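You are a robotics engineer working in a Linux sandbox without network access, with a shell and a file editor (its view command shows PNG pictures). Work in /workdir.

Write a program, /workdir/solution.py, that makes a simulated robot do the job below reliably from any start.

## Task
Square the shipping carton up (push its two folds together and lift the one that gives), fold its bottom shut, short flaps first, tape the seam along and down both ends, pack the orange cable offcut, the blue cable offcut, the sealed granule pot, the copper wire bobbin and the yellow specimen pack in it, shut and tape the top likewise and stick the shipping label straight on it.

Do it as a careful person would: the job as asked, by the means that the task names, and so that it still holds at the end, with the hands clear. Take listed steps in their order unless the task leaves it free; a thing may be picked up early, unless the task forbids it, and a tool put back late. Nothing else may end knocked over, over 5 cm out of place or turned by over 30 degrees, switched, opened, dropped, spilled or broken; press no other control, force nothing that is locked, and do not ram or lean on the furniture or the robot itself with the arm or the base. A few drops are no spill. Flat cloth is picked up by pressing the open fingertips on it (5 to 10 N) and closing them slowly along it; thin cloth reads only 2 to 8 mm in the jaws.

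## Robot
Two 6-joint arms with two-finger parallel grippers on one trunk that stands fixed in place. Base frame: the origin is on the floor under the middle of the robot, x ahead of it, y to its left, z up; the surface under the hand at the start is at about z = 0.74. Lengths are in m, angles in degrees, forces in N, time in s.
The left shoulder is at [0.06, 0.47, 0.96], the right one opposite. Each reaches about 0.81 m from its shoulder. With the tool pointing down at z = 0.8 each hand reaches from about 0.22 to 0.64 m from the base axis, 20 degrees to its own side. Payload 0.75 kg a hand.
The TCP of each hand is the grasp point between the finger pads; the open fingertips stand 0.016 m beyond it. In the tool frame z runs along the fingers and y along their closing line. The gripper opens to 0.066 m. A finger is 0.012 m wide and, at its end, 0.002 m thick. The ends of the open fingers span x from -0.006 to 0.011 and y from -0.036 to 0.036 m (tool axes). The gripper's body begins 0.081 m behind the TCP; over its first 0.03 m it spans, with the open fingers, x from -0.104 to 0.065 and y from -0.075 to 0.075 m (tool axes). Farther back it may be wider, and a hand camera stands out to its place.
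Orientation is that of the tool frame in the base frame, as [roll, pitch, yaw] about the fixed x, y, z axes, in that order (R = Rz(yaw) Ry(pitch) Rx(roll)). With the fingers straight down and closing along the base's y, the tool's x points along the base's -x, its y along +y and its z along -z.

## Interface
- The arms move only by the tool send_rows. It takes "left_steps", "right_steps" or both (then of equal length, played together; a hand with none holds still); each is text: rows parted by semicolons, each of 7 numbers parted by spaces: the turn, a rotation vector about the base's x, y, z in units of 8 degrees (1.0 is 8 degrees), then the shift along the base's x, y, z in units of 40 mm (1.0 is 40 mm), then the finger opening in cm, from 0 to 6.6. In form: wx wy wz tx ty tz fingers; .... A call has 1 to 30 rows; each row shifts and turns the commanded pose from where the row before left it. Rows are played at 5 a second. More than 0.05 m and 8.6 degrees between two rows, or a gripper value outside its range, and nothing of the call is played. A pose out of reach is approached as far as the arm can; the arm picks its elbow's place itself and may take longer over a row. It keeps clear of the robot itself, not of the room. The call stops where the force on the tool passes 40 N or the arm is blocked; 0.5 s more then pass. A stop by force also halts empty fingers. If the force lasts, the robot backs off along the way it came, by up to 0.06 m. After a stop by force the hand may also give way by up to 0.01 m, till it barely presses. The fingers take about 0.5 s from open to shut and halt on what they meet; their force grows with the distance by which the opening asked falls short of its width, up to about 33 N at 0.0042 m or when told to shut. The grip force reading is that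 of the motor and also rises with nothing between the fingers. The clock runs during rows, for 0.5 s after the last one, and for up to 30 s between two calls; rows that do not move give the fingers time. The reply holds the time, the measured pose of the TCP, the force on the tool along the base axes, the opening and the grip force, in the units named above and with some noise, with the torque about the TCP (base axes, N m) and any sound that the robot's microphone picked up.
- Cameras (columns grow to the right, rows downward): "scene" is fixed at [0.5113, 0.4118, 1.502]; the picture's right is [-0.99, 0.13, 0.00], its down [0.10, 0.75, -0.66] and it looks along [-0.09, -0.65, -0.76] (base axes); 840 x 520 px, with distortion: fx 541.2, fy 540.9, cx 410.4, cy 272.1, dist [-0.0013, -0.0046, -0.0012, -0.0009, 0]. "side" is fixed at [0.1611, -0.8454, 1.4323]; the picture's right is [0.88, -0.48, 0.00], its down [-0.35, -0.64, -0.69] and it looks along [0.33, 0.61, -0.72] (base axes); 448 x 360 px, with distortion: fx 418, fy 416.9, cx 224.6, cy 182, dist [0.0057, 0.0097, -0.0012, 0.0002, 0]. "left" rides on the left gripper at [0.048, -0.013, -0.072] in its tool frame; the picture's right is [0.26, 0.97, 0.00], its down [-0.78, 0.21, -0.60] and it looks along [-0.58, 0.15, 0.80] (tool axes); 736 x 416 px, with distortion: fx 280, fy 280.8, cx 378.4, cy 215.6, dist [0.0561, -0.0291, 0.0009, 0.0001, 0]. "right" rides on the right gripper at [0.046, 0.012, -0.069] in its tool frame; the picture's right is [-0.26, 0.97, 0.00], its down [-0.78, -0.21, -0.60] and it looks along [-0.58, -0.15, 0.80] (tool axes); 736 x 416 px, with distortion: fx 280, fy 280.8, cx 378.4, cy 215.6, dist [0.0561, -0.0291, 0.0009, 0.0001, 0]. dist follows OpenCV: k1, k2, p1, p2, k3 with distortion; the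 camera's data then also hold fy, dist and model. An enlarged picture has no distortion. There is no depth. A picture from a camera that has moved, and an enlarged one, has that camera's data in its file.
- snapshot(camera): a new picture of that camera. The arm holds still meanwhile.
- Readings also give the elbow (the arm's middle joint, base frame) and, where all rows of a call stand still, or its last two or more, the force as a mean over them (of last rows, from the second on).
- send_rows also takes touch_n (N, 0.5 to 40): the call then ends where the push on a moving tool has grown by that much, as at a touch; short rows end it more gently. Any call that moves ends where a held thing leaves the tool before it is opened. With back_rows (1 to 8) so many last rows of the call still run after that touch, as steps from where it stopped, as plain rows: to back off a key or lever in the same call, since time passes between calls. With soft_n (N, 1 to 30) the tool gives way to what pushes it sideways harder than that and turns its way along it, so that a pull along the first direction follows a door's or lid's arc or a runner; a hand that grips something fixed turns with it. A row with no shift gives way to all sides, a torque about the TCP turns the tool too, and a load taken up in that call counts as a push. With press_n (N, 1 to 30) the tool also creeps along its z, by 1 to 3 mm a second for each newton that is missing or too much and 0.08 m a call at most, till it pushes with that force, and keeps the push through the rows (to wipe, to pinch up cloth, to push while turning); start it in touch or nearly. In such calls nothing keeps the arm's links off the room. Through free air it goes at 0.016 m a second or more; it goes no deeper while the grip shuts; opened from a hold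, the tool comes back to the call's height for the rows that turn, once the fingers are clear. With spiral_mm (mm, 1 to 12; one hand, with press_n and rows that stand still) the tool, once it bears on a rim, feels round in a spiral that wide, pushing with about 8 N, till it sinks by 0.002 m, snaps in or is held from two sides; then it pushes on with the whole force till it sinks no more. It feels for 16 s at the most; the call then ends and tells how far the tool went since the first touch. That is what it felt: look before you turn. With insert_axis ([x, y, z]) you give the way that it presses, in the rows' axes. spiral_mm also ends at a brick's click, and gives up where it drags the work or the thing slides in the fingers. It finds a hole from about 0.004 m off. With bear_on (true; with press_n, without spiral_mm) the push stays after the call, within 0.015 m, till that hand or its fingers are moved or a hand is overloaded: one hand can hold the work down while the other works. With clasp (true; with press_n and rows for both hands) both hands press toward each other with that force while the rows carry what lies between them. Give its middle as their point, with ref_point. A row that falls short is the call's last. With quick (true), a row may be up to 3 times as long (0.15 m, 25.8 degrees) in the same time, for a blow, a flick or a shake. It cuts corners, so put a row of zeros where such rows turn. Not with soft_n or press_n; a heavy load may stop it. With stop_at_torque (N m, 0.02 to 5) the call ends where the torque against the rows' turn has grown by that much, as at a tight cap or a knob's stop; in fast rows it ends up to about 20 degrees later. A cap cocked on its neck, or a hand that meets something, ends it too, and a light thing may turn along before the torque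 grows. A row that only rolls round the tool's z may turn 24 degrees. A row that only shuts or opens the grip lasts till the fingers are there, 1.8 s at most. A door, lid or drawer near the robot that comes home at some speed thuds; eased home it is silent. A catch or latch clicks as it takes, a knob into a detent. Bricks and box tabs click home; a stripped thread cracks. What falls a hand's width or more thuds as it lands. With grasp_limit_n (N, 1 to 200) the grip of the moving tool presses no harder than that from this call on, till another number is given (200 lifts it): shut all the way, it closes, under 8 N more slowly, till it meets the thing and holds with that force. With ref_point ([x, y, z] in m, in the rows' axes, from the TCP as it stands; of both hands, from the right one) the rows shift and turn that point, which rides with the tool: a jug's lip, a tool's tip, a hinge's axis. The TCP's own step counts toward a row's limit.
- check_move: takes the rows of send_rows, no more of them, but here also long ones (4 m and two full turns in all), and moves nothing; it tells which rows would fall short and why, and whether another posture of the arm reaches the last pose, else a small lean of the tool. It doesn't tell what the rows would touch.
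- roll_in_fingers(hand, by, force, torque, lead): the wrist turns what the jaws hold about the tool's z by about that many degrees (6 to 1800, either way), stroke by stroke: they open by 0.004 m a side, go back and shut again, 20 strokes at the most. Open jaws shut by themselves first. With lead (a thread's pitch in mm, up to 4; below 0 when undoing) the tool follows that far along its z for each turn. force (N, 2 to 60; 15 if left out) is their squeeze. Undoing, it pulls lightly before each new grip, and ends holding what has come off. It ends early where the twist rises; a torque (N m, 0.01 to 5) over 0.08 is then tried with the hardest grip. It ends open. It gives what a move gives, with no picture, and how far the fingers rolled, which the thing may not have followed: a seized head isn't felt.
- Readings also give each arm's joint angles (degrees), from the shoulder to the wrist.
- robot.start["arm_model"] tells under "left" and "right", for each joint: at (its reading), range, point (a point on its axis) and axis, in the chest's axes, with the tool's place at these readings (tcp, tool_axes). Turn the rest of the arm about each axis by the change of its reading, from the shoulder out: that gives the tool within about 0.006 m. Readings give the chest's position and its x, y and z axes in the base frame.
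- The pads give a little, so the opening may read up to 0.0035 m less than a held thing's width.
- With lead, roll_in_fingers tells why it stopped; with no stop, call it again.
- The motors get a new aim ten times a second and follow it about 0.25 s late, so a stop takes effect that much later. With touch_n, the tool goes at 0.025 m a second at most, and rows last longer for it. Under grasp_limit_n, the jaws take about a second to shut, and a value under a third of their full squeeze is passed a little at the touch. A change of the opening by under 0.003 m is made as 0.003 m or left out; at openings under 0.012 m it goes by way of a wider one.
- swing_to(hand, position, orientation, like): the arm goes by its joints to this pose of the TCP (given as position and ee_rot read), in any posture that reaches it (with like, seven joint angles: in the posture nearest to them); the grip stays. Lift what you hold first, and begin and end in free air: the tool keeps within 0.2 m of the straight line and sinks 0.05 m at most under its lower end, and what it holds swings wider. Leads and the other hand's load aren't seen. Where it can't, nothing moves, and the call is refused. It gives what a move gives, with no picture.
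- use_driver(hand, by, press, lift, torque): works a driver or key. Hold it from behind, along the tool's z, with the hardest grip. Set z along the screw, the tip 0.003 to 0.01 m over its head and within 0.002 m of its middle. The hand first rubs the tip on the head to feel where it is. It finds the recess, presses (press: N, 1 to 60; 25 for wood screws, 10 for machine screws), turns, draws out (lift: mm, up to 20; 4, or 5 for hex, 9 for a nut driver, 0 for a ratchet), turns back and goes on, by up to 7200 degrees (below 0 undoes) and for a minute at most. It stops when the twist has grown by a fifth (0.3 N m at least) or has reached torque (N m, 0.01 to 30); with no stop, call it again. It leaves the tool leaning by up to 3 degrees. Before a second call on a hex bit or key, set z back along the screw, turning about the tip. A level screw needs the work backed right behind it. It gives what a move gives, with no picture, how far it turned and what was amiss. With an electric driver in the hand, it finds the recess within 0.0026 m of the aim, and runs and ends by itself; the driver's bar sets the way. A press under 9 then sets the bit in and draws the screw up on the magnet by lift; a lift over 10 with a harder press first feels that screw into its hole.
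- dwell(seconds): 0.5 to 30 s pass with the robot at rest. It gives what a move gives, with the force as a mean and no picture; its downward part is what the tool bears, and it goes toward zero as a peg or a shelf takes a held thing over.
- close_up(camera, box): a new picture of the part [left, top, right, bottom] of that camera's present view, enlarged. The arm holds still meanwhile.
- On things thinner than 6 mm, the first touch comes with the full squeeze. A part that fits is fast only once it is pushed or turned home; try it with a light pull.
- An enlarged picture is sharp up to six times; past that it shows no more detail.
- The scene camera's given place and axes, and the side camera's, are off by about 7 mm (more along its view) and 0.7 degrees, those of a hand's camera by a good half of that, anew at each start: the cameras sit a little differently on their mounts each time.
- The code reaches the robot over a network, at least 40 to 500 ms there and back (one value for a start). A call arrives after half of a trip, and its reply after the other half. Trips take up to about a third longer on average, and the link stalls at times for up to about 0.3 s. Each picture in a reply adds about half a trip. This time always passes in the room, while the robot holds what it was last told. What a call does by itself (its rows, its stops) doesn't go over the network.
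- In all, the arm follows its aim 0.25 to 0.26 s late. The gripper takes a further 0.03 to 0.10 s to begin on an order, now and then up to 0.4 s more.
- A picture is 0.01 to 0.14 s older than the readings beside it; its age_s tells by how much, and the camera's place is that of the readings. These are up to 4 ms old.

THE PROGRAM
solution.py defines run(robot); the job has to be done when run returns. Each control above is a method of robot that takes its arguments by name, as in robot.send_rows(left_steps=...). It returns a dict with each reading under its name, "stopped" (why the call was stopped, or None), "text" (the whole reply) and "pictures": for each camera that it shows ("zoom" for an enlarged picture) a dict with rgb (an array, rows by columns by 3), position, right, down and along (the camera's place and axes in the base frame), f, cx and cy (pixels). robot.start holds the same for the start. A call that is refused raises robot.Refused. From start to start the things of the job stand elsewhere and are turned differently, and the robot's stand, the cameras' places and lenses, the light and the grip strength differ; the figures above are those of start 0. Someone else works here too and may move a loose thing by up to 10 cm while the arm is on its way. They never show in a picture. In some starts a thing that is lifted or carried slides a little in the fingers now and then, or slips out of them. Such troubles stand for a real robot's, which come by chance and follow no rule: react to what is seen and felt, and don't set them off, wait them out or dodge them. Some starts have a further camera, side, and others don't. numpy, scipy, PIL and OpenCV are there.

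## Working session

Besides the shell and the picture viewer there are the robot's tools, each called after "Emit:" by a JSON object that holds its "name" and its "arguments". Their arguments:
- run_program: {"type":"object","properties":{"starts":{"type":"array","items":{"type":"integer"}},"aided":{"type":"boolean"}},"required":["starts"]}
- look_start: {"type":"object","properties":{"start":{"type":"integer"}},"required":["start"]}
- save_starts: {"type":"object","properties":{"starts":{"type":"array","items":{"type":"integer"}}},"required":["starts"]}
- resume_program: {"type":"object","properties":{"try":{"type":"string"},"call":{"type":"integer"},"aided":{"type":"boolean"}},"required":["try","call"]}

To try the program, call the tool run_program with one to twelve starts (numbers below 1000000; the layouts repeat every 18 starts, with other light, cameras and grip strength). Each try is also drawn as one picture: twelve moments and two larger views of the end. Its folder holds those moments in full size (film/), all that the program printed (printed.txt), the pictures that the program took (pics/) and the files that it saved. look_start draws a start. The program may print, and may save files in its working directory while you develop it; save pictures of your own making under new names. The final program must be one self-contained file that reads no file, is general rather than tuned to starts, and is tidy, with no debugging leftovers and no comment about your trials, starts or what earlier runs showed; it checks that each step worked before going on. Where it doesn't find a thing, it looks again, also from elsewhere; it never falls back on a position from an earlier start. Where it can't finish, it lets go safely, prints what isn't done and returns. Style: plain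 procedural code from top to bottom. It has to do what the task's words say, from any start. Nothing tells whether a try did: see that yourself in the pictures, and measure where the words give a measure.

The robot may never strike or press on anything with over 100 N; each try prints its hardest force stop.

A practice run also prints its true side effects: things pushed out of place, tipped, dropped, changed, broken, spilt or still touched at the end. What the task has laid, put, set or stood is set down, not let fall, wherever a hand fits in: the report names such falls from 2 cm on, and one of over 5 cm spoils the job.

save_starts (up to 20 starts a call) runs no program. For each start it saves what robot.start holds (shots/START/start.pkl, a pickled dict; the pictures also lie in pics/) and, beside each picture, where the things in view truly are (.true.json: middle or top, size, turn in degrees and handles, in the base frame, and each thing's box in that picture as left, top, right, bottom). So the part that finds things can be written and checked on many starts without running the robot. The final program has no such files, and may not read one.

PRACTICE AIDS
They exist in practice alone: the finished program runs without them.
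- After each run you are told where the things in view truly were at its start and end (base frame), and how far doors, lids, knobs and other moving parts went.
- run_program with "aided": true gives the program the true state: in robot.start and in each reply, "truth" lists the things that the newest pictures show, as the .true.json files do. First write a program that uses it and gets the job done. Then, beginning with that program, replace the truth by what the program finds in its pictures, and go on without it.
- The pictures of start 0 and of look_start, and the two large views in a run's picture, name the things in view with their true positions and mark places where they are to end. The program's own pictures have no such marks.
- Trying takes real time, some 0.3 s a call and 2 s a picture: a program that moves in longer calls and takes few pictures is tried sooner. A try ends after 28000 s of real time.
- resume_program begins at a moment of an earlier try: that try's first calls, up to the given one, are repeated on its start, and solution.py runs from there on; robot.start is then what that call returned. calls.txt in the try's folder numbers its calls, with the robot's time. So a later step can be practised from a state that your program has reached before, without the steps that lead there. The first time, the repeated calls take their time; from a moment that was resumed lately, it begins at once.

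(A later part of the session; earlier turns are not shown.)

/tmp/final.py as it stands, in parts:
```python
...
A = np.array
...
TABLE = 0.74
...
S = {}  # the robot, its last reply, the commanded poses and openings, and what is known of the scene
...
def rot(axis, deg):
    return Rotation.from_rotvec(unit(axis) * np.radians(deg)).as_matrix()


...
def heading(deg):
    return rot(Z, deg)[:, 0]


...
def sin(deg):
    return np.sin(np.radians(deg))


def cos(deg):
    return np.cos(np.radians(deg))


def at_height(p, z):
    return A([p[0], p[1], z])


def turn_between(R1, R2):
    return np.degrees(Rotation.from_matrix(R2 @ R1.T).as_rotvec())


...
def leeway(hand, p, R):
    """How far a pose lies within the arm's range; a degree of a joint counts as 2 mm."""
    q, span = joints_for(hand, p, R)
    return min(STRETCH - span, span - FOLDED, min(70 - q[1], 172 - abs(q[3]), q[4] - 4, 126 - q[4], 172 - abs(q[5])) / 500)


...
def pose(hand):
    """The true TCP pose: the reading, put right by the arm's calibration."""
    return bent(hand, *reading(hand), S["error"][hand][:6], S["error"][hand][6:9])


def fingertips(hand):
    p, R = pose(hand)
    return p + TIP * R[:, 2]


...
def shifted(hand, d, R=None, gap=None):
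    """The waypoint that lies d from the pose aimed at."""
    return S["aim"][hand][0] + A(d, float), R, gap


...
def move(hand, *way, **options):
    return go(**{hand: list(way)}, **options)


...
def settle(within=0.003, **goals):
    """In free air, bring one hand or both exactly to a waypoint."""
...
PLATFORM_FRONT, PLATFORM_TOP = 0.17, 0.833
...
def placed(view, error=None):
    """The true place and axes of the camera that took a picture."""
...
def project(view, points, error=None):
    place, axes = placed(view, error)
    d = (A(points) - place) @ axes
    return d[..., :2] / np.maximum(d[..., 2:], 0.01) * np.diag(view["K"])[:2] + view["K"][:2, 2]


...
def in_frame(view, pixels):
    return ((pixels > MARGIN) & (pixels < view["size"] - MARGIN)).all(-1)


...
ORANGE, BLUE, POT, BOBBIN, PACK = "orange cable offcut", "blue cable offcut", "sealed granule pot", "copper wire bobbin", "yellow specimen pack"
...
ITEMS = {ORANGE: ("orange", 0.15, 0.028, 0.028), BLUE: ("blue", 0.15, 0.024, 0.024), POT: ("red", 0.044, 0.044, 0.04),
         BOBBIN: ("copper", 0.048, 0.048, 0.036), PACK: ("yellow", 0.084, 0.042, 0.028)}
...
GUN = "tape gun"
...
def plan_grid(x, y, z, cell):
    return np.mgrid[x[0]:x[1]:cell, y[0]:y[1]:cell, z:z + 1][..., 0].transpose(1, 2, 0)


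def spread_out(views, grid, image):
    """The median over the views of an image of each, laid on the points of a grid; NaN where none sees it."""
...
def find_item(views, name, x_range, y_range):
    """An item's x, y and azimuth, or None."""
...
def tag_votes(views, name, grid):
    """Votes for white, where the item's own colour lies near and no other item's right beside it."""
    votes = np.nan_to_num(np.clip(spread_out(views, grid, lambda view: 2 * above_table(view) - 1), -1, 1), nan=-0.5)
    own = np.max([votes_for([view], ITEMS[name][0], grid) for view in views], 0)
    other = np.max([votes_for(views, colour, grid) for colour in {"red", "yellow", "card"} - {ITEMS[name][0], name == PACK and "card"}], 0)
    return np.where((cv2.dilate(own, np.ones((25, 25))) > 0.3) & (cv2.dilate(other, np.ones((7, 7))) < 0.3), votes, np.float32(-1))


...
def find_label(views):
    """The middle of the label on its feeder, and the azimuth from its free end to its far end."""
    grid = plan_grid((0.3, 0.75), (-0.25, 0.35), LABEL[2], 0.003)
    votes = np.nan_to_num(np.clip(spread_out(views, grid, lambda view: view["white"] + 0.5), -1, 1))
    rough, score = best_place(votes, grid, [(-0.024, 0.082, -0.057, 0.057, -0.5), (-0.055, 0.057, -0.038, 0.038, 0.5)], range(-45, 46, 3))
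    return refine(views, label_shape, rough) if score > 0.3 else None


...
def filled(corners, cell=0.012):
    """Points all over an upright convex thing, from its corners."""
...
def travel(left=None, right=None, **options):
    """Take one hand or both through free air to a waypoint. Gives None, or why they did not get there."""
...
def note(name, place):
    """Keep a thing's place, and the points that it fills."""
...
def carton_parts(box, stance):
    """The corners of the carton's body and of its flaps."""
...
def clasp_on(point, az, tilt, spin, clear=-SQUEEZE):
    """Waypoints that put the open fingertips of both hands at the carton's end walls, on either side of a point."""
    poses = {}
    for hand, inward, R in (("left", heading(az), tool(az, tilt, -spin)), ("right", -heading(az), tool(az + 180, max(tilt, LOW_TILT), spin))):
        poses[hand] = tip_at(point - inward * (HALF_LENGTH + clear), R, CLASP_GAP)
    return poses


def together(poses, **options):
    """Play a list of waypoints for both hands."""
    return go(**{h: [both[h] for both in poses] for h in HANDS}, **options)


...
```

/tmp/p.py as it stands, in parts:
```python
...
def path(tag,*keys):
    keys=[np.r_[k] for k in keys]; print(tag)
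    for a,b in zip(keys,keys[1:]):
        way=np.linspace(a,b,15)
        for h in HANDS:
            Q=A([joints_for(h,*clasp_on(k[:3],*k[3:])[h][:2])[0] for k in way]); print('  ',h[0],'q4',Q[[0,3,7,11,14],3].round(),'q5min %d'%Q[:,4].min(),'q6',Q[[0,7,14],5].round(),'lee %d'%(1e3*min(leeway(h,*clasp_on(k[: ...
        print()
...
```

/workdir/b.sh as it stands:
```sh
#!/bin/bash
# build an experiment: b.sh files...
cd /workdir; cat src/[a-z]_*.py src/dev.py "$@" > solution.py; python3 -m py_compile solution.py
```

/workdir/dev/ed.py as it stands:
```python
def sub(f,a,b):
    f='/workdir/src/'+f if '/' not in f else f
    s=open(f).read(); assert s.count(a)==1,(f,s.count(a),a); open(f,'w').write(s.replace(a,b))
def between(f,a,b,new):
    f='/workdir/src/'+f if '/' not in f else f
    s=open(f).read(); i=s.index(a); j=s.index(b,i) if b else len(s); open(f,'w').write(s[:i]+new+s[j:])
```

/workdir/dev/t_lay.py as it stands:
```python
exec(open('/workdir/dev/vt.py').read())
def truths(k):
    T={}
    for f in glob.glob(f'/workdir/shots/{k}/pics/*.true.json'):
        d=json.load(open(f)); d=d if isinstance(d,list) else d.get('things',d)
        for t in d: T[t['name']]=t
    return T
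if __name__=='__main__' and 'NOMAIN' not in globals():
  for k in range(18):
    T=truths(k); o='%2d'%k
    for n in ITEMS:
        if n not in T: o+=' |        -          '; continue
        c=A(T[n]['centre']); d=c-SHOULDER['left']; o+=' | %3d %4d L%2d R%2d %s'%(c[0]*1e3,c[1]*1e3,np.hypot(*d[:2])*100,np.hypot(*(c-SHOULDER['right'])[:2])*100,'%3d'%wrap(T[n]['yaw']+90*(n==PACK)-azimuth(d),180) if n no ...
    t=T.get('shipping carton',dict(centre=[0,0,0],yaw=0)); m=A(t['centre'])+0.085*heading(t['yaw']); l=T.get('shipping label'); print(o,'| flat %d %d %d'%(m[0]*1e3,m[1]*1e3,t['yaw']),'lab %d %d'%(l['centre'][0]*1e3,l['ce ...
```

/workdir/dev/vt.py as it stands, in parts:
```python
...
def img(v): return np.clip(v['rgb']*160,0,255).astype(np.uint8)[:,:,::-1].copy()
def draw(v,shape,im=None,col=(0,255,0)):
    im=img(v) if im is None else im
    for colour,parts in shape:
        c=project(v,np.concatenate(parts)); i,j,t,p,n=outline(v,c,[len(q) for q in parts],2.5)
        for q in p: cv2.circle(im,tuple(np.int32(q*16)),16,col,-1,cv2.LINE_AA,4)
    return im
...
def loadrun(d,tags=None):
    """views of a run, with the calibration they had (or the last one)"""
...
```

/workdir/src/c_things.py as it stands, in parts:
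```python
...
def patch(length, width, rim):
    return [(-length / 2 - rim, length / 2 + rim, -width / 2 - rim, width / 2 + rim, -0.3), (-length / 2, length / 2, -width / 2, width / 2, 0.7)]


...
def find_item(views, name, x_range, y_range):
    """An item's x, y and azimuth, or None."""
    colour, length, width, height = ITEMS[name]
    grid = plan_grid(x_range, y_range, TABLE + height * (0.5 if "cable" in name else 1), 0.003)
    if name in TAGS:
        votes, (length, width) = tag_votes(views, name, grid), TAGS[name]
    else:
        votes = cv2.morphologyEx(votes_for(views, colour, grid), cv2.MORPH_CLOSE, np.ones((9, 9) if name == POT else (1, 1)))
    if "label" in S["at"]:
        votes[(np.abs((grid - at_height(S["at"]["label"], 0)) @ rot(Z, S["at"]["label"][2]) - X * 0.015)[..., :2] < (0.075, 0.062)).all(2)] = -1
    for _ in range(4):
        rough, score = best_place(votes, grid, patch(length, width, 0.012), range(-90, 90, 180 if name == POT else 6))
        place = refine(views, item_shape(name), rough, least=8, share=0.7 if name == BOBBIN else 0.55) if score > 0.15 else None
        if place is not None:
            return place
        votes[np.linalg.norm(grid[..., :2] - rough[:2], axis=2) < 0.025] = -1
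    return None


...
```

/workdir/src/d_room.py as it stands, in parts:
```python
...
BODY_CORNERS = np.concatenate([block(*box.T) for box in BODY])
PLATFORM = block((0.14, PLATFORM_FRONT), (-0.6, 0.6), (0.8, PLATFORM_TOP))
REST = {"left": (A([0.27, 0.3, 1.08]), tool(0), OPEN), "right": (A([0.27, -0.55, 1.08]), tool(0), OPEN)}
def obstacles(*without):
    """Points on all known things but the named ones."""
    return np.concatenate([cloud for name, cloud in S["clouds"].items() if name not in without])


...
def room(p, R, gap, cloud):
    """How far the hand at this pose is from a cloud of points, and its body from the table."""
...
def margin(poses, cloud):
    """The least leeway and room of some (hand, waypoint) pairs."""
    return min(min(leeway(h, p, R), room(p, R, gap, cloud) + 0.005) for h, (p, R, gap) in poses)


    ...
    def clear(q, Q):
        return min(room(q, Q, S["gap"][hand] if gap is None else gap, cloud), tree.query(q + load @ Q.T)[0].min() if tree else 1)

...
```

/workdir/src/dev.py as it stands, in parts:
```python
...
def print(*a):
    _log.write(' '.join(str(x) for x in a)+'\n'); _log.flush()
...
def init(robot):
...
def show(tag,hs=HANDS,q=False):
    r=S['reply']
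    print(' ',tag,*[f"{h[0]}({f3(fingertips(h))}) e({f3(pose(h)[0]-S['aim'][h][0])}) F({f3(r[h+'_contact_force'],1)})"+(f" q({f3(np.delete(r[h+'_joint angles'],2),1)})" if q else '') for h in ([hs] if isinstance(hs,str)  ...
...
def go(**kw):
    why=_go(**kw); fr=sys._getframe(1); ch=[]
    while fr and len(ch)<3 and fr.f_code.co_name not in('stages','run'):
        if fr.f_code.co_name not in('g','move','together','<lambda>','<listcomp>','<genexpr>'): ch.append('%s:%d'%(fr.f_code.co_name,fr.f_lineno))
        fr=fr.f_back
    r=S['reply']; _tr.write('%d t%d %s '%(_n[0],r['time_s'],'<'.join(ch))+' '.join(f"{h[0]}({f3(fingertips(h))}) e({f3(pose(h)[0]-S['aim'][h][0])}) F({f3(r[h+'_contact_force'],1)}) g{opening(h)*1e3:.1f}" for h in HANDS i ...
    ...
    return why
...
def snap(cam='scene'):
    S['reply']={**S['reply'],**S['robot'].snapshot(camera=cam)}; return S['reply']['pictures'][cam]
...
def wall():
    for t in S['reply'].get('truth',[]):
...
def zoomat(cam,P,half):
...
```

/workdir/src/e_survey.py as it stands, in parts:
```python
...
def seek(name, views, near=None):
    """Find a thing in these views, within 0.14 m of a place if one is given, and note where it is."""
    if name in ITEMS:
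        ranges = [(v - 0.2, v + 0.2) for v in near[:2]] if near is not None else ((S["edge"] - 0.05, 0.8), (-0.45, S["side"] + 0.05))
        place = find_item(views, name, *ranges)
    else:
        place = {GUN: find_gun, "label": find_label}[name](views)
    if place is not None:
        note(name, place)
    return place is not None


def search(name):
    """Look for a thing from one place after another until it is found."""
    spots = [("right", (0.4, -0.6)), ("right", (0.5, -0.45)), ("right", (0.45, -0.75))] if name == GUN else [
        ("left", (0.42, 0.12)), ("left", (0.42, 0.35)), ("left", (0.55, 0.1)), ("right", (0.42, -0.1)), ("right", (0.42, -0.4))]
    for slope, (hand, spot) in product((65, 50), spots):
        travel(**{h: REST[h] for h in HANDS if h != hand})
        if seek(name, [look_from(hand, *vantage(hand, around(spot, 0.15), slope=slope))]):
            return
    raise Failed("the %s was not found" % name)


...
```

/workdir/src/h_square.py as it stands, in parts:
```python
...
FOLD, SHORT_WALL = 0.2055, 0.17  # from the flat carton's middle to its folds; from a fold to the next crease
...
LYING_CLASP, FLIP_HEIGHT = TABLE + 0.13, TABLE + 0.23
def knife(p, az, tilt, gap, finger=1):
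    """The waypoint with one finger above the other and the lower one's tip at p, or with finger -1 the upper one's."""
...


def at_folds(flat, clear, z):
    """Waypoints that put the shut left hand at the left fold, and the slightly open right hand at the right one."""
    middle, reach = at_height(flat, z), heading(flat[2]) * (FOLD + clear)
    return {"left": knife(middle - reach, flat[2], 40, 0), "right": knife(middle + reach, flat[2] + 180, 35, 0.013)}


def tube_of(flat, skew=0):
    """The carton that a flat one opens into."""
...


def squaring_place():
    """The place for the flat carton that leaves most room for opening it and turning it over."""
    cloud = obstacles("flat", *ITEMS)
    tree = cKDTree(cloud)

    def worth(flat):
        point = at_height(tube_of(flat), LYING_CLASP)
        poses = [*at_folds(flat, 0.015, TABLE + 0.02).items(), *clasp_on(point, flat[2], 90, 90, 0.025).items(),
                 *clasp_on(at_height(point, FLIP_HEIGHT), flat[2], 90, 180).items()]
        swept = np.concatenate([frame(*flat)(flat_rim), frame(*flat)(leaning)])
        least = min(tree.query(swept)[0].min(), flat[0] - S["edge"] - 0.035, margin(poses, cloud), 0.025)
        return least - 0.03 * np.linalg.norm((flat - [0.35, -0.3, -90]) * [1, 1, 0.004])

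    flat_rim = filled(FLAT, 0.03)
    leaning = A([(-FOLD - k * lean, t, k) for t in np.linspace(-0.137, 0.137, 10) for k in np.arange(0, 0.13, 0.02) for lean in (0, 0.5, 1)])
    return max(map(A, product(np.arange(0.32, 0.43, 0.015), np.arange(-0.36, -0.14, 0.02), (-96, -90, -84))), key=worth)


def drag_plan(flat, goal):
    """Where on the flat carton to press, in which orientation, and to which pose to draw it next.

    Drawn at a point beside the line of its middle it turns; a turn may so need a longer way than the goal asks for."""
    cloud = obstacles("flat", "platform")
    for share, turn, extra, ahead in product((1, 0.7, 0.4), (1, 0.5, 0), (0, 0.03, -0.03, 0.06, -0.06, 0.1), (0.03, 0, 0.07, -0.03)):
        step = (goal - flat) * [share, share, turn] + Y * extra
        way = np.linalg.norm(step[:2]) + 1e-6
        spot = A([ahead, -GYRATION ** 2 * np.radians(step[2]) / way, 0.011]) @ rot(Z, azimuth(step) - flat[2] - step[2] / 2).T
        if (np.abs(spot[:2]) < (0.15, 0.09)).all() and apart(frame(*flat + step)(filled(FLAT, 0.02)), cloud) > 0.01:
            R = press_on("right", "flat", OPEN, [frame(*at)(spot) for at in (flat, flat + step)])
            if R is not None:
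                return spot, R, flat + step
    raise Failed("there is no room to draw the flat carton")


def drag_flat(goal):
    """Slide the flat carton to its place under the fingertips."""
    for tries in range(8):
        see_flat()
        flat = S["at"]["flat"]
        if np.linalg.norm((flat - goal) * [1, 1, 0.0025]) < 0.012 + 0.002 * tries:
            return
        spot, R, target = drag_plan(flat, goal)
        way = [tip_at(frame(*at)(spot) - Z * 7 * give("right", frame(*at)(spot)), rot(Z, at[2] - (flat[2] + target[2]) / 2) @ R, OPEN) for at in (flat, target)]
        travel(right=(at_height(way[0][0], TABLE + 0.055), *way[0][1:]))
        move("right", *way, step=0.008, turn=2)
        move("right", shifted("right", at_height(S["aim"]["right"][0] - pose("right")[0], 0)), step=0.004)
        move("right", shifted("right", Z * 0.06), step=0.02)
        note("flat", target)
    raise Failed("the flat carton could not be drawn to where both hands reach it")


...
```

```bash
cd /workdir && grep MARK runs/089_start4/log.txt; for s in 6 11 15 16 17; do grep MARK runs/089_start$s/log.txt | awk -v s=$s 'BEGIN{printf "%s: ",s}{printf "%s=%s ",$2,$4}END{print ""}'; done; sed -n '66,69p' runs/089_start4/calls.txt
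cat > dev/e45.py <<'E'
def run(robot):
    init(robot); flat = S["at"]["flat"]; e = heading(flat[2])
    travel(**at_folds(flat, 0.015, TABLE + 0.025))
    settle(**at_folds(flat, 0.015, TABLE + 0.025))
    together([at_folds(flat, 0.015, TABLE - 0.002)], step=0.006)
    go(left=[shifted("left", e * 0.017 - Z * 0.002)], right=[shifted("right", -e * 0.019)], step=0.004); show('push')
    start = pose("right")[0]; print(turn_between(S['aim']['right'][1],pose('right')[1])); zoomat('right',fingertips('right'),0.03); zoomat('scene',fingertips('right'),0.05)
    swing=lambda w: e * cos(w) + Z * sin(w)
    for w in range(4,15,2):
        move("right",(start + SHORT_WALL * (swing(w) - swing(2)) - 0.006 * swing(w),)); show(w); snap('right'); print(wall())
E
./b.sh dev/e45.py
```

```text
MARK survey call 29 t= 73.4
MARK cleared call 60 t= 123.3
MARK dragged call 69 t= 141.1
MARK cleared call 97 t= 230.8
MARK dragged call 100 t= 235.7
MARK cleared call 128 t= 327.1
MARK dragged call 131 t= 331.0
MARK opened call 149 t= 404.3
6: survey=29 cleared=76 dragged=85 opened=102 stood=122 atwork=132 longs=165 pics=219 upright=259 porange=310 pblue=360 psealed=399 pcopper=438 pyellow=482 atwork2=494 longs2=527 
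11: survey=32 cleared=72 dragged=81 opened=99 stood=118 atwork=130 longs=163 pics=216 
15: survey=29 cleared=80 dragged=89 opened=106 stood=124 atwork=135 longs=168 pics=220 upright=265 porange=305 pblue=343 psealed=383 pcopper=422 pyellow=463 atwork2=477 longs2=510 
16: survey=29 cleared=65 dragged=74 opened=91 stood=111 atwork=121 longs=154 pics=207 upright=247 porange=287 pblue=327 psealed=365 pcopper=404 pyellow=466 atwork2=480 longs2=513 
17: survey=29 cleared=34 dragged=43 opened=60 
66 136.7 s send_rows
67 139.2 s send_rows
68 139.5 s snapshot
69 141.1 s dwell
```

Emit:
{"name": "resume_program", "arguments": {"try": "089_start4", "call": 69, "aided": true}}

```text
start 4: the program ran to its end; ended at 162 s after 21 calls; force stops 0; side effects: ship carton right is still touched; ship carton back is still touched; ship carton back bottom is still touched; ship carton is still touched; picture: runs/090_start4/film.png
truly, at the start (base frame, m): shipping carton middle [0.389, -0.189, 0.742], turned -69.0 degrees; orange cable offcut middle [0.416, 0.021, 0.754], turned 178.0 degrees; shipping carton inside top [0.347, -0.205, 0.828], turned -69.0 degrees; blue cable offcut middle [0.347, 0.099, 0.752], turned -3.0 degrees; sealed granule pot middle [0.447, 0.284, 0.76], turned -5.0 degrees; copper wire bobbin middle [0.384, 0.203, 0.758], turned -173.0 degrees; yellow specimen pack middle [0.263, 0.245, 0.754], turned 167.0 degrees; shipping label middle [0.552, 0.039, 0.815], turned -86.0 degrees; shipping carton left wall middle [0.376, -0.156, 0.749], turned to 2.0 degrees (shut 90.0, open 0.0); shipping carton left bottom flap middle [0.292, -0.188, 0.749], turned to 0.0 degrees (shut 90.0, open 0.0); shipping carton front bottom flap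 middle [0.301, -0.223, 0.742], turned to 0.0 degrees (shut 90.0, open 0.0); shipping carton left top flap middle [0.46, -0.124, 0.749], turned to 0.0 degrees (shut 90.0, open 0.0); shipping carton front top flap middle [0.477, -0.155, 0.742], turned to 0.0 degrees (shut 90.0, open 0.0); shipping carton back wall middle [0.45, -0.347, 0.752], turned to 178.0 degrees (shut 90.0, open 0.0); shipping carton back bottom flap middle [0.362, -0.381, 0.752], turned to 0.0 degrees (shut 90.0, open 0.0); label feeder middle [0.578, 0.041, 0.777], turned -86.0 degrees
truly, at the end (base frame, m): shipping carton middle [0.327, -0.211, 0.747], turned -95.0 degrees; orange cable offcut middle [0.392, 0.325, 0.754], turned -151.0 degrees; shipping carton inside top [0.281, -0.204, 0.832], turned -95.0 degrees; blue cable offcut middle [0.347, 0.099, 0.752], turned -3.0 degrees; sealed granule pot middle [0.447, 0.284, 0.76], turned -5.0 degrees; copper wire bobbin middle [0.384, 0.203, 0.758], turned -173.0 degrees; yellow specimen pack middle [0.263, 0.245, 0.754], turned 167.0 degrees; shipping label middle [0.552, 0.039, 0.815], turned -86.0 degrees; shipping carton left wall middle [0.33, -0.174, 0.762], turned to 8.1 degrees (shut 90.0, open 0.0); shipping carton right wall middle [0.31, -0.414, 0.766], turned to 8.1 degrees (shut 90.0, open 0.0); shipping carton left top flap middle [0.42, -0.182, 0.765], turned to 0.0 degrees (shut 90.0, open 0.0); shipping carton left bottom flap middle [0.24, -0.167, 0.76], turned to -1.1 degrees (shut 90.0, open 0.0); shipping carton back wall middle [0.313, -0.377, 0.78], turned to 171.9 degrees (shut 90.0, open 0.0); shipping carton right bottom flap middle [0.221, -0.407, 0.759], turned to -5.0 degrees (shut 90.0, open 0.0); shipping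 carton front top flap middle [0.421, -0.218, 0.75], turned to 0.0 degrees (shut 90.0, open 0.0); shipping carton front bottom flap middle [0.234, -0.203, 0.745], turned to 1.7 degrees (shut 90.0, open 0.0)
truly, parts that move: shipping carton left wall turns from 90 (shut) to 0 (open) degrees: 2 at the start, 2 to 9.3 on the way, 8.1 at the end; shipping carton left bottom flap turns from 90 (shut) to 0 (open) degrees: 0 at the start, -1.1 to 0 on the way, -1.1 at the end; shipping carton front bottom flap turns from 90 (shut) to 0 (open) degrees: 0 at the start, 0 to 1.7 on the way, 1.7 at the end; shipping carton left top flap turns from 90 (shut) to 0 (open) degrees: 0 at the start, 0 to 0 on the way, 0 at the end; shipping carton front top flap turns from 90 (shut) to 0 (open) degrees: 0 at the start, 0 to 0 on the way, 0 at the end; shipping carton back wall turns from 90 (shut) to 0 (open) degrees: 178 at the start, 170.7 to 178 on the way, 171.9 at the end; shipping carton back bottom flap turns from 90 (shut) to 0 (open) degrees: 0 at the start, 0 to 0 on the way, 0 at the end; shipping carton right bottom flap turns from 90 (shut) to 0 (open) degrees: -0 at the start, -5 to 0.1 on the way, -5 at the end
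```

```bash
cd /workdir && cat runs/090*/log.txt | cut -c1-160; ls runs/090*/pics | head -20
```

```text
resumed 089_start4 0.0007 dragged
  push l(342 -94 741) e(4 4 4) F(-7 22 12) r(308 -502 747) e(1 -8 4) F(1 -18 10)
[-1.0011 -1.0813 -0.4949]
  4 l(343 -94 741) e(4 4 4) F(-6 17 10) r(308 -502 751) e(0 -6 -1) F(-4 -7 -6)
2.4
  6 l(343 -94 741) e(4 4 4) F(-5 17 10) r(307 -502 758) e(-1 -6 0) F(3 -15 -6)
5.6
  8 l(343 -94 741) e(4 4 4) F(-6 17 11) r(307 -501 763) e(-1 -6 0) F(3 -15 -6)
7.7
  10 l(343 -94 741) e(5 4 4) F(-6 16 10) r(307 -500 769) e(-1 -6 0) F(4 -13 -8)
9.3
  12 l(343 -94 741) e(5 3 4) F(-6 16 12) r(307 -500 774) e(-1 -7 -1) F(4 -16 -8)
8.8
  14 l(344 -94 741) e(5 3 4) F(-4 16 10) r(307 -500 779) e(-2 -8 -1) F(4 -16 -10)
8.1
096_right.json
096_right.png
097_zoom.json
097_zoom.png
098_scene.json
098_scene.png
099_zoom.json
099_zoom.png
101_right.json
101_right.png
103_right.json
103_right.png
105_right.json
105_right.png
107_right.json
107_right.png
109_right.json
109_right.png
112_right.json
112_right.png
```

```bash
cd /workdir && python3 - <<'P'
from PIL import Image
import glob
d=glob.glob('runs/090*')[0]
ims=[Image.open(d+'/pics/'+n).convert('RGB') for n in ('097_zoom.png','099_zoom.png','112_right.png')]
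ims+= [Image.open(sorted(glob.glob(d+'/film/*'))[-1]).convert('RGB')]
W=Image.new('RGB',(1200,700))
for i,m in enumerate(ims): m.thumbnail((600,350)); W.paste(m,(600*(i%2),350*(i//2)))
W.save('/tmp/a.png')
P
```

```text
(no output)
```

View /tmp/a.png

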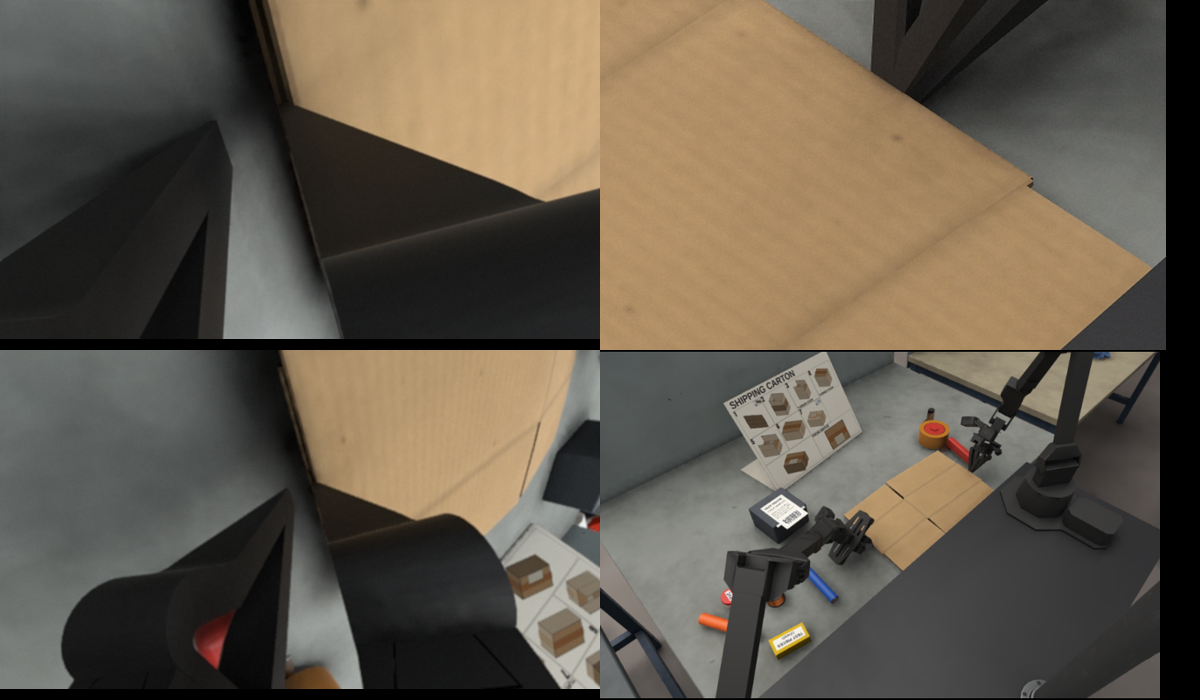

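```bash
cd /workdir && cat dev/t_plan.py | head -30; cat dev/vt.py | head -50
```

```text
NOMAIN=1; exec(open('/workdir/dev/t_lay.py').read())
EDGE={0:.262,1:.21,7:.302,9:.206,10:.178,13:.182}
def setup(k):
    reset(); T=truths(k); S['clouds']['platform']=filled(PLATFORM,0.02); S['edge']=EDGE.get(k,0.26); S['side']=0.35
    for n in ITEMS: note(n,(*T[n]['centre'][:2],T[n]['yaw']+90*(n==PACK)))
    l=T['shipping label']; note('label',(*l['centre'][:2],l['yaw']+90)); g=T.get('red tape gun')
    if g: note(GUN,(*g['handles'][0][:2],g['yaw']))
    if k==13: note('leaflet',(0.508,-0.33,0))
    return T
if 'NOPLAN' not in globals():
  for k in map(int,sys.argv[1:]):
    T=setup(k); t=time.time(); flat=squaring_place(); cloud=obstacles(*ITEMS); point=at_height(tube_of(flat),LYING_CLASP); w=work_place()
    poses=[*at_folds(flat,0.015,TABLE+0.02).items(),*clasp_on(point,flat[2],90,90,0.025).items(),*clasp_on(at_height(point,FLIP_HEIGHT),flat[2],90,180).items(),*clasp_on(at_height(w,0.876)+heading(w[2]+90)*0.04,w[2],58,180,0.03).items(),*clasp_on(at_height(w,0.95)+heading(w[2]+90)*0.04,w[2],58,180).items()]
    print(k,flat,'gun',S['at'].get(GUN),'lee',' '.join('%d'%(leeway(h,p,R)*1e3) for h,(p,R,_) in poses),'| room',' '.join('%d'%(room(*p,cloud)*1e3) for h,p in poses),'%.1fs'%(time.time()-t))
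  for h,(p,R,_) in poses: print(h,joints_for(h,p,R))
# offline test bench for the vision code
import sys,pickle,glob,os,json,time; sys.path.insert(0,'/workdir')
import lib
for _f in sorted(glob.glob('/workdir/src/[a-y]_*.py')): exec(compile(open(_f).read(),_f,'exec'))
np.set_printoptions(precision=2,suppress=True,linewidth=200)
def reset(): S.clear(); S.update(error={h:np.zeros(15) for h in HANDS},grey={},fingers={},eye={},at={},clouds={},load={},packed=[])
def img(v): return np.clip(v['rgb']*160,0,255).astype(np.uint8)[:,:,::-1].copy()
def draw(v,shape,im=None,col=(0,255,0)):
    im=img(v) if im is None else im
    for colour,parts in shape:
        c=project(v,np.concatenate(parts)); i,j,t,p,n=outline(v,c,[len(q) for q in parts],2.5)
        for q in p: cv2.circle(im,tuple(np.int32(q*16)),16,col,-1,cv2.LINE_AA,4)
    return im
def topview(v,x0,x1,y0,y1,z,res):
    g=np.stack(np.meshgrid(np.arange(y1,y0,-res),np.arange(x1,x0,-res)),-1)[...,::-1]; P=np.concatenate([g,np.full(g.shape[:2]+(1,),z)],-1)
    return cv2.remap(img(v),np.float32(project(v,P)),None,cv2.INTER_CUBIC)
def load44(s):
    reset(); d=f'/workdir/runs/044_start{s}'; T=[t for t in pickle.load(open(d+'/truth.pkl','rb')) if t['name']=='shipping carton'][0]; V=[]
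    for f,(h,r,cam,sl) in zip([f for f in sorted(glob.glob(d+'/pics/*[t].png')) if '/000' not in f],pickle.load(open(d+'/rec.pkl','rb'))):
        S['reply']=r; V.append(view_of(h,lib.loadpic(f)))
    return V,T
def loadrun(d,tags=None):
    """views of a run, with the calibration they had (or the last one)"""
    reset(); d=sorted(glob.glob('/workdir/runs/'+d+'*'))[0]; L=pickle.load(open(d+'/looks.pkl','rb')); V=[]
    fs=sorted([f for f in glob.glob(d+'/pics/*.png') if '/000' not in f and 'zoom' not in f],key=lambda s:int(os.path.basename(s).split('_')[0]))
    js=[(f,json.load(open(f[:-4]+'.json'))['position']) for f in fs]
    for l in L:
        k=[i for i,(f,p) in enumerate(js) if f.endswith(l['camera']+'.png') and np.abs(A(p)-l['at']).max()<2e-4]
        if not k: continue
        f=js.pop(k[0])[0]; S['reply']=l['reply']; S['grey'].update(l['grey']); S['error']=l['error']
        if tags and not any(t in l['tag'] for t in tags): continue
        v=view_of(l['camera'],lib.loadpic(f)); v.update(tag=l['tag'],truth={t['name']:t for t in l['reply'].get('truth',[])},extra=l['extra'],file=f,reply=l['reply']); V.append(v)
    for h in HANDS:
        s=[v['bright'] for v in V if v['camera']==h and v['tag']=='survey']
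        if s and 'finger_mask' in globals(): S['fingers'][h]=finger_mask([v for v in V if v['camera']==h and v['tag']=='survey'])
    return V
```

```bash
cd /workdir && python3 - <<'P'
exec(open('dev/ed.py').read())
sub('d_room.py','(-0.6, 0.6), (0.8, PLATFORM_TOP))','(-0.6, 0.6), (TABLE, PLATFORM_TOP))')
between('h_square.py','def squaring_place','def drag_plan','''def squaring_place():
    """The place for the flat carton that leaves most room for opening it, when it leans over its left fold, and for turning it over."""
    cloud = obstacles("flat", *ITEMS)

    def worth(flat):
        point = at_height(tube_of(flat), LYING_CLASP)
        poses = [*at_folds(flat, 0.015, TABLE + 0.02).items(), *clasp_on(point, flat[2], 90, 90, 0.025).items(),
                 *clasp_on(at_height(point, FLIP_HEIGHT), flat[2], 90, 180).items()]
        along, across, up = ((cloud - at_height(flat, TABLE)) @ rot(Z, flat[2])).T
        beside = np.max([np.abs(across) - 0.137, along - FOLD, 0.7 * (-FOLD - np.minimum(up, 0.13) - along)], 0).min()
        least = min(beside, flat[0] - S["edge"] - 0.035, margin(poses, cloud), 0.025)
        return least - 0.03 * np.linalg.norm((flat - [0.35, -0.3, -90]) * [1, 1, 0.004])

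    return max(map(A, product(np.arange(0.32, 0.43, 0.015), np.arange(-0.36, -0.14, 0.02), (-96, -90, -84))), key=worth)


''')
P
cat > dev/t_plan2.py <<'E'
exec(open('/workdir/dev/vt.py').read())
def state(k,stage='survey'):
    for d in sorted(glob.glob('/workdir/runs/*_start*'))[::-1]:
        if int(d.split('start')[1])%18==k and os.path.exists(d+'/state2.pkl'):
            for v in pickle.load(open(d+'/state2.pkl','rb')).values():
                if v.get('stage')==stage:
                    S.clear(); S.update(v); S['clouds']['platform']=filled(PLATFORM,0.02); return d
if __name__=='__main__':
  for k in map(int,sys.argv[1:]):
    if not state(k): continue
    t=time.time(); flat=squaring_place(); cloud=obstacles('flat',*ITEMS); point=at_height(tube_of(flat),LYING_CLASP)
    poses=[*at_folds(flat,0.015,TABLE+0.02).items(),*clasp_on(point,flat[2],90,90,0.025).items(),*clasp_on(at_height(point,FLIP_HEIGHT),flat[2],90,180).items()]
    o=[]
    for n in (GUN,'label','platform','leaflet'):
        if n in S['clouds']:
            along, across, up = ((S['clouds'][n] - at_height(flat, TABLE)) @ rot(Z, flat[2])).T
            o.append('%s %d'%(n[:4],1e3*np.max([np.abs(across) - 0.137, along - FOLD, 0.7 * (-FOLD - np.minimum(up, 0.13) - along)], 0).min()))
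    print(k,flat,'edge %.2f'%S['edge'],*o,'| lee',' '.join('%d'%(leeway(h,p,R)*1e3) for h,(p,R,_) in poses),'| room',' '.join('%d'%(room(*p,cloud)*1e3) for h,p in poses),'%.1fs'%(time.time()-t))
E
python3 dev/t_plan2.py $(seq 0 17)
```

```text
0 [  0.34  -0.3  -90.  ] edge 0.26 tape 145 labe 35 plat 27 | lee 43 89 46 62 69 56 | room 38 51 55 55 100 100 0.6s
1 [  0.35  -0.28 -90.  ] edge 0.21 tape 28 labe 24 plat 42 | lee 45 88 47 63 70 60 | room 28 21 28 36 97 72 0.7s
2 [  0.34  -0.32 -90.  ] edge 0.25 tape 45 labe 34 plat 27 | lee 38 87 43 60 64 52 | room 38 20 55 38 100 90 0.6s
3 [  0.35  -0.26 -90.  ] edge 0.25 tape 43 labe 63 plat 42 | lee 45 90 50 65 74 64 | room 38 46 55 38 100 84 0.6s
4 [  0.34  -0.2  -90.  ] edge 0.21 tape 130 labe 23 plat 27 | lee 43 83 58 67 88 76 | room 38 26 55 38 100 100 0.6s
5 [  0.35  -0.2  -96.  ] edge 0.21 tape 31 labe 22 plat 20 leaf 165 | lee 55 77 49 68 76 81 | room 17 14 20 38 80 91 0.8s
6 [  0.34  -0.2  -90.  ] edge 0.25 tape 59 labe 31 plat 27 | lee 43 83 58 67 88 76 | room 38 21 55 38 100 88 0.7s
7 [  0.37  -0.3  -90.  ] edge 0.30 tape 135 labe 36 plat 57 | lee 38 84 42 60 63 56 | room 38 51 55 55 100 100 0.6s
8 [  0.34  -0.3  -90.  ] edge 0.26 tape 45 labe 28 plat 27 | lee 43 89 46 62 69 56 | room 38 19 55 38 100 85 0.7s
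9 [  0.34  -0.36 -90.  ] edge 0.20 tape 45 labe 21 plat 27 | lee 25 82 35 54 54 44 | room 26 11 25 32 94 72 0.7s
10 [  0.37  -0.24 -84.  ] edge 0.18 tape 23 labe 19 plat 24 | lee 32 82 56 60 71 62 | room -1 0 5 25 51 72 0.7s
11 [  0.34  -0.32 -90.  ] edge 0.20 tape 44 labe 25 plat 27 | lee 38 87 43 60 64 52 | room 19 21 20 26 58 72 0.7s
12 [  0.34  -0.22 -90.  ] edge 0.21 tape 26 labe 29 plat 27 leaf 112 | lee 42 86 56 67 84 72 | room 13 12 18 38 51 93 0.8s
13 [  0.32  -0.36 -90.  ] edge 0.18 tape 42 labe 16 plat 12 | lee 28 84 37 55 56 44 | room 16 10 20 26 61 72 0.7s
14 [  0.34  -0.3  -90.  ] edge 0.26 tape 50 labe 31 plat 27 | lee 43 89 46 62 69 56 | room 38 19 55 38 100 88 0.7s
15 [  0.35  -0.3  -90.  ] edge 0.26 tape 146 labe 56 plat 42 | lee 41 86 44 61 66 56 | room 38 51 55 55 100 100 0.6s
16 [  0.34  -0.3  -90.  ] edge 0.25 tape 94 labe 31 plat 27 | lee 43 89 46 62 69 56 | room 38 51 55 47 100 100 0.6s
17 [  0.34  -0.3  -90.  ] edge 0.25 tape 26 labe 43 plat 27 | lee 43 89 46 62 69 56 | room 38 32 55 38 100 84 0.6s
```

```bash
cd /workdir && python3 - <<'P'
exec(open('dev/ed.py').read())
sub('h_square.py','np.arange(0.32, 0.43, 0.015), np.arange(-0.36, -0.14, 0.02), (-96, -90, -84))','np.arange(0.32, 0.42, 0.01), np.arange(-0.38, -0.14, 0.01), range(-99, -77, 3))')
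P
python3 dev/t_plan2.py 10 13 9 5 12; python3 - <<'P'
import sys; sys.argv=['x']
__name__='x'
exec(open('/workdir/dev/t_plan2.py').read())
state(10); print(S['at'])
P
```

```text
10 [  0.36  -0.24 -87.  ] edge 0.18 tape 25 labe 22 plat 35 | lee 39 86 54 62 80 65 | room 1 3 5 25 51 72 4.5s
13 [  0.34  -0.37 -87.  ] edge 0.18 tape 36 labe 17 plat 17 | lee 24 77 36 49 54 40 | room 14 10 20 26 59 72 4.3s
9 [  0.34  -0.36 -93.  ] edge 0.20 tape 38 labe 20 plat 22 | lee 19 84 30 56 48 47 | room 23 13 20 37 71 72 4.2s
5 [  0.35  -0.15 -87.  ] edge 0.21 tape 84 labe 26 plat 26 leaf 177 | lee 44 81 63 64 94 82 | room 38 19 55 38 100 100 5.3s
12 [  0.34  -0.22 -90.  ] edge 0.21 tape 24 labe 29 plat 32 leaf 107 | lee 43 87 55 66 83 72 | room 12 12 14 38 51 93 5.9s
{'flat': array([  0.3 ,  -0.19, -70.27]), 'tape gun': array([  0.33,  -0.51, -17.22]), 'label': array([0.43, 0.14, 5.2 ]), 'orange cable offcut': array([ 0.3 ,  0.11, -6.13]), 'blue cable offcut': array([ 0.28,  0.19, -1.75]), 'sealed granule pot': array([  0.4 ,   0.28, -90.01]), 'copper wire bobbin': array([  0.36,   0.36, -38.62]), 'yellow specimen pack': array([ 0.59,  0.23, 76.36])}
```

```bash
cd /workdir && python3 - <<'P'
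import sys; sys.argv=['x']
__name__='x'
exec(open('/workdir/dev/t_plan2.py').read())
for k,flat in ((10,(0.36,-0.24,-87)),(13,(0.34,-0.37,-87)),(12,(0.34,-0.22,-90)),(9,(0.34,-0.36,-90))):
    state(k); flat=A(flat); cloud=obstacles('flat',*ITEMS)
    for t in (40,34,28,22):
        w=knife(at_height(flat,TABLE+0.02)-heading(flat[2])*(FOLD+0.015),flat[2],t,0); print(k,t,'lee %d room %d'%(leeway('left',*w[:2])*1e3,room(*w,cloud)*1e3),end=' | ')
    print()
P
```

```text
10 40 lee 39 room 1 | 10 34 lee 43 room 6 | 10 28 lee 53 room 7 | 10 22 lee 50 room 7 | 
13 40 lee 24 room 14 | 13 34 lee 20 room 14 | 13 28 lee 12 room 23 | 13 22 lee -3 room 30 | 
12 40 lee 43 room 12 | 12 34 lee 44 room 23 | 12 28 lee 51 room 32 | 12 22 lee 56 room 35 | 
9 40 lee 24 room 26 | 9 34 lee 20 room 34 | 9 28 lee 13 room 39 | 9 22 lee -1 room 39 | 
```

```bash
cd /workdir && python3 - <<'P'
exec(open('dev/ed.py').read())
sub('h_square.py','knife(middle - reach, flat[2], 40, 0)','knife(middle - reach, flat[2], 33, 0)')
sub('h_square.py','< 0.012 + 0.002 * tries','< 0.008 + 0.003 * tries')
P
python3 - <<'P'
exec(open('/workdir/dev/vt.py').read())
V=loadrun('089_start3'); ims=[]
S['error']=V[-1] and pickle.load(open('/workdir/runs/089_start3/looks.pkl','rb'))[-1]['error']
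for v in V:
    p=project(v,A([0.636,0.252,0.76]))
    if v['camera']=='left' and in_frame(v,p):
        im=cv2.getRectSubPix(img(v),(60,60),tuple(map(float,p))); ims.append(cv2.resize(im,None,fx=3,fy=3,interpolation=cv2.INTER_CUBIC)); print(v['tag'],p,np.linalg.norm(placed(v)[0]-[0.636,0.252,0.76]))
while len(ims)%6: ims.append(ims[0]*0)
cv2.imwrite('/tmp/a.png',np.vstack([np.hstack(ims[i:i+6]) for i in range(0,len(ims),6)]))
P
```

```text
survey [345.43 202.1 ] 0.4830193416952316
survey [665.83 272.93] 0.44118414635263714
survey [130.78  89.18] 0.46990360014090815
survey [370.04 256.93] 0.613497855202857
search [475.68 226.86] 0.5637460488591015
search [324.08 226.36] 0.6212930680676493
search [463.52 170.12] 0.47897545338141995
search [473.38 221.71] 0.5810560701639903
search [304.88 315.28] 0.50023258096178
search [463.81 170.92] 0.4701483709110166
```

View /tmp/a.png

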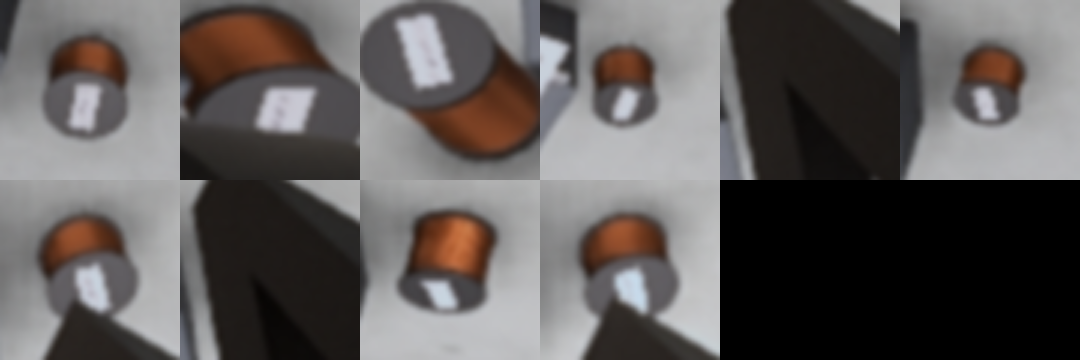

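```bash
cd /workdir && python3 - <<'P'
exec(open('/workdir/dev/vt.py').read())
V=loadrun('089_start3'); S['error']=pickle.load(open('/workdir/runs/089_start3/looks.pkl','rb'))[-1]['error']
_bp=best_place; _f=fit
def best_place(*a):
    r=_bp(*a); print('  best',r); return r
def fit(*a,**k):
    r=_f(*a,**k); print('     fit',r[0],r[2].tolist()); return r
L=[v for v in V if v['camera']=='left' and v['tag']=='survey']
note('label',find_label(L)); print(S['at'])
print(find_item(L,BOBBIN,(0.2,0.8),(-0.45,0.5)))
g=plan_grid((0.6,0.68),(0.22,0.29),TABLE+0.036,0.003)
print(np.int32(tag_votes(L,BOBBIN,g)[6:19,5:18]*9))
for v in L: print(np.nanmax(spread_out([v],g,above_table)))
P
```

```text
  best (array([  0.59,   0.14, -15.  ]), np.float32(0.58209205))
     fit [  0.6    0.14 -14.21] [[41, 47], [28, 54], [0, 0], [104, 111], [0, 0], [71, 71]]
{'label': array([  0.6 ,   0.14, -14.21])}
  best (array([ 0.77, -0.32, -6.  ]), np.float32(0.50622183))
     fit [ 0.77 -0.32 -5.98] [[0, 0], [0, 6], [0, 0], [0, 0], [0, 0], [0, 4]]
  best (array([  0.74,  -0.3 , -30.  ]), np.float32(0.49993047))
     fit [  0.74  -0.3  -30.  ] [[0, 0], [0, 4], [0, 0], [0, 0], [0, 0], [0, 2]]
  best (array([  0.79,   0.02, -24.  ]), np.float32(0.44296733))
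     fit [  0.79   0.02 -24.  ] [[0, 0], [0, 2], [0, 0], [0, 0], [0, 0], [1, 4]]
  best (array([ 0.76, -0.1 , -6.  ]), np.float32(0.31542987))
     fit [ 0.76 -0.1  -5.97] [[0, 0], [0, 6], [0, 0], [0, 0], [0, 0], [0, 0]]
None
[[-9 -9 -9 -9 -9 -9 -9 -9 -9 -9 -9 -6 -6]
 [-9 -9 -9 -9 -9 -9 -9 -9 -9 -9 -9 -9 -6]
 [-9 -9 -9 -3  1  4  1 -9 -9 -9 -9 -9 -6]
 [-9 -9 -9  0  3  5  3 -9 -9 -9 -9 -9 -8]
 [-9 -9 -9  0  4  5  5 -9 -9 -9 -9 -9 -9]
 [-9 -9 -9  1  1  4  4 -9 -9 -9 -9 -9 -9]
 [-9 -9 -9 -3  1  3  5 -9 -9 -9 -9 -9 -9]
 [-9 -9 -9  0  1  3  5 -9 -9 -9 -9 -9 -9]
 [-9 -9 -9  0  4  3  5 -9 -9 -9 -9 -9 -9]
 [-9 -9 -9  1  6  5  4 -9 -9 -9 -9 -9 -9]
 [-9 -9 -9  0  4  4  4 -9 -9 -9 -9 -9 -9]
 [-9 -9 -9 -9 -3 -6 -6 -9 -9 -9 -9 -9 -5]
 [-9 -9 -9 -9 -9 -9 -9 -9 -9 -9 -9 -6 -1]]
0.8896518
0.8049909
nan
0.80307174
nan
1.1214135<stdin>:13: RuntimeWarning: All-NaN slice encountered
```

```bash
cd /workdir && python3 - <<'P'
exec(open('dev/ed.py').read())
sub('c_things.py','    for _ in range(4):\n        rough, score = best_place(votes, grid, patch(length','    for _ in range(10):\n        rough, score = best_place(votes, grid, patch(length')
sub('e_survey.py','((S["edge"] - 0.05, 0.8), (-0.45','((S["edge"] - 0.05, 0.74), (-0.45')
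sub('e_survey.py','("left", (0.42, 0.35)), ("left", (0.55, 0.1)),','("left", (0.42, 0.35)), ("left", (0.58, 0.05)), ("left", (0.58, 0.28)),')
P
python3 - <<'P'
exec(open('/workdir/dev/vt.py').read())
V=loadrun('089_start3'); S['error']=pickle.load(open('/workdir/runs/089_start3/looks.pkl','rb'))[-1]['error']
_bp=best_place; _f=fit
def best_place(*a):
    r=_bp(*a); print('  best',r); return r
def fit(*a,**k):
    r=_f(*a,**k); print('     fit',r[0],r[2].tolist()); return r
L=[v for v in V if v['camera']=='left' and v['tag']=='survey']
note('label',find_label(L)); print(S['at'])
print(find_item(L,BOBBIN,(0.2,0.74),(-0.45,0.5)))
P
python3 - <<'P'
exec(open('/workdir/dev/vt.py').read())
V=loadrun('089_start16',['see_carton']); V=V[-6:]; ims=[]
S['stance']='upright'
for v in V: ims.append(cv2.resize(draw(v,[('card',carton_parts(v['extra']['box'],'upright'))]),None,fx=0.55,fy=0.55))
cv2.imwrite('/tmp/a.png',np.vstack([np.hstack(ims[i:i+3]) for i in (0,3)]))
print(V[0]['extra']['box'])
_f=fit
def fit(*a,**k):
    r=_f(*a,**k); print('     fit',r[0],r[2].tolist()); return r
for i in (0,2,4): fit(V[i:i+2],lambda x: [("card", carton_parts(x, S["stance"]))],V[0]['extra']['box'],[0.03,0.03,10,0.3]+[20]*4,(36, 24, 16, 10, 6, 4, 3))
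P
```

```text
  best (array([  0.59,   0.14, -15.  ]), np.float32(0.58209205))
     fit [  0.6    0.14 -14.21] [[41, 47], [28, 54], [0, 0], [104, 111], [0, 0], [71, 71]]
{'label': array([  0.6 ,   0.14, -14.21])}
  best (array([ 0.64,  0.25, 12.  ]), np.float32(0.26576856))
     fit [0.64 0.25 8.67] [[6, 6], [7, 7], [0, 0], [10, 12], [0, 0], [6, 6]]
[0.64 0.25 8.67]
[  0.36  -0.16 -49.82   0.01  90.    90.    90.    90.  ]
     fit [  0.36  -0.16 -50.11  -0.02  88.47  90.59  90.53  89.42] [[97, 200], [93, 152]]
     fit [  0.36  -0.16 -48.92  -0.01  90.    90.    90.07  89.3 ] [[76, 191], [87, 139]]
     fit [  0.36  -0.16 -52.76   0.03  93.77  89.53  90.63  91.92] [[71, 142], [47, 130]]
```

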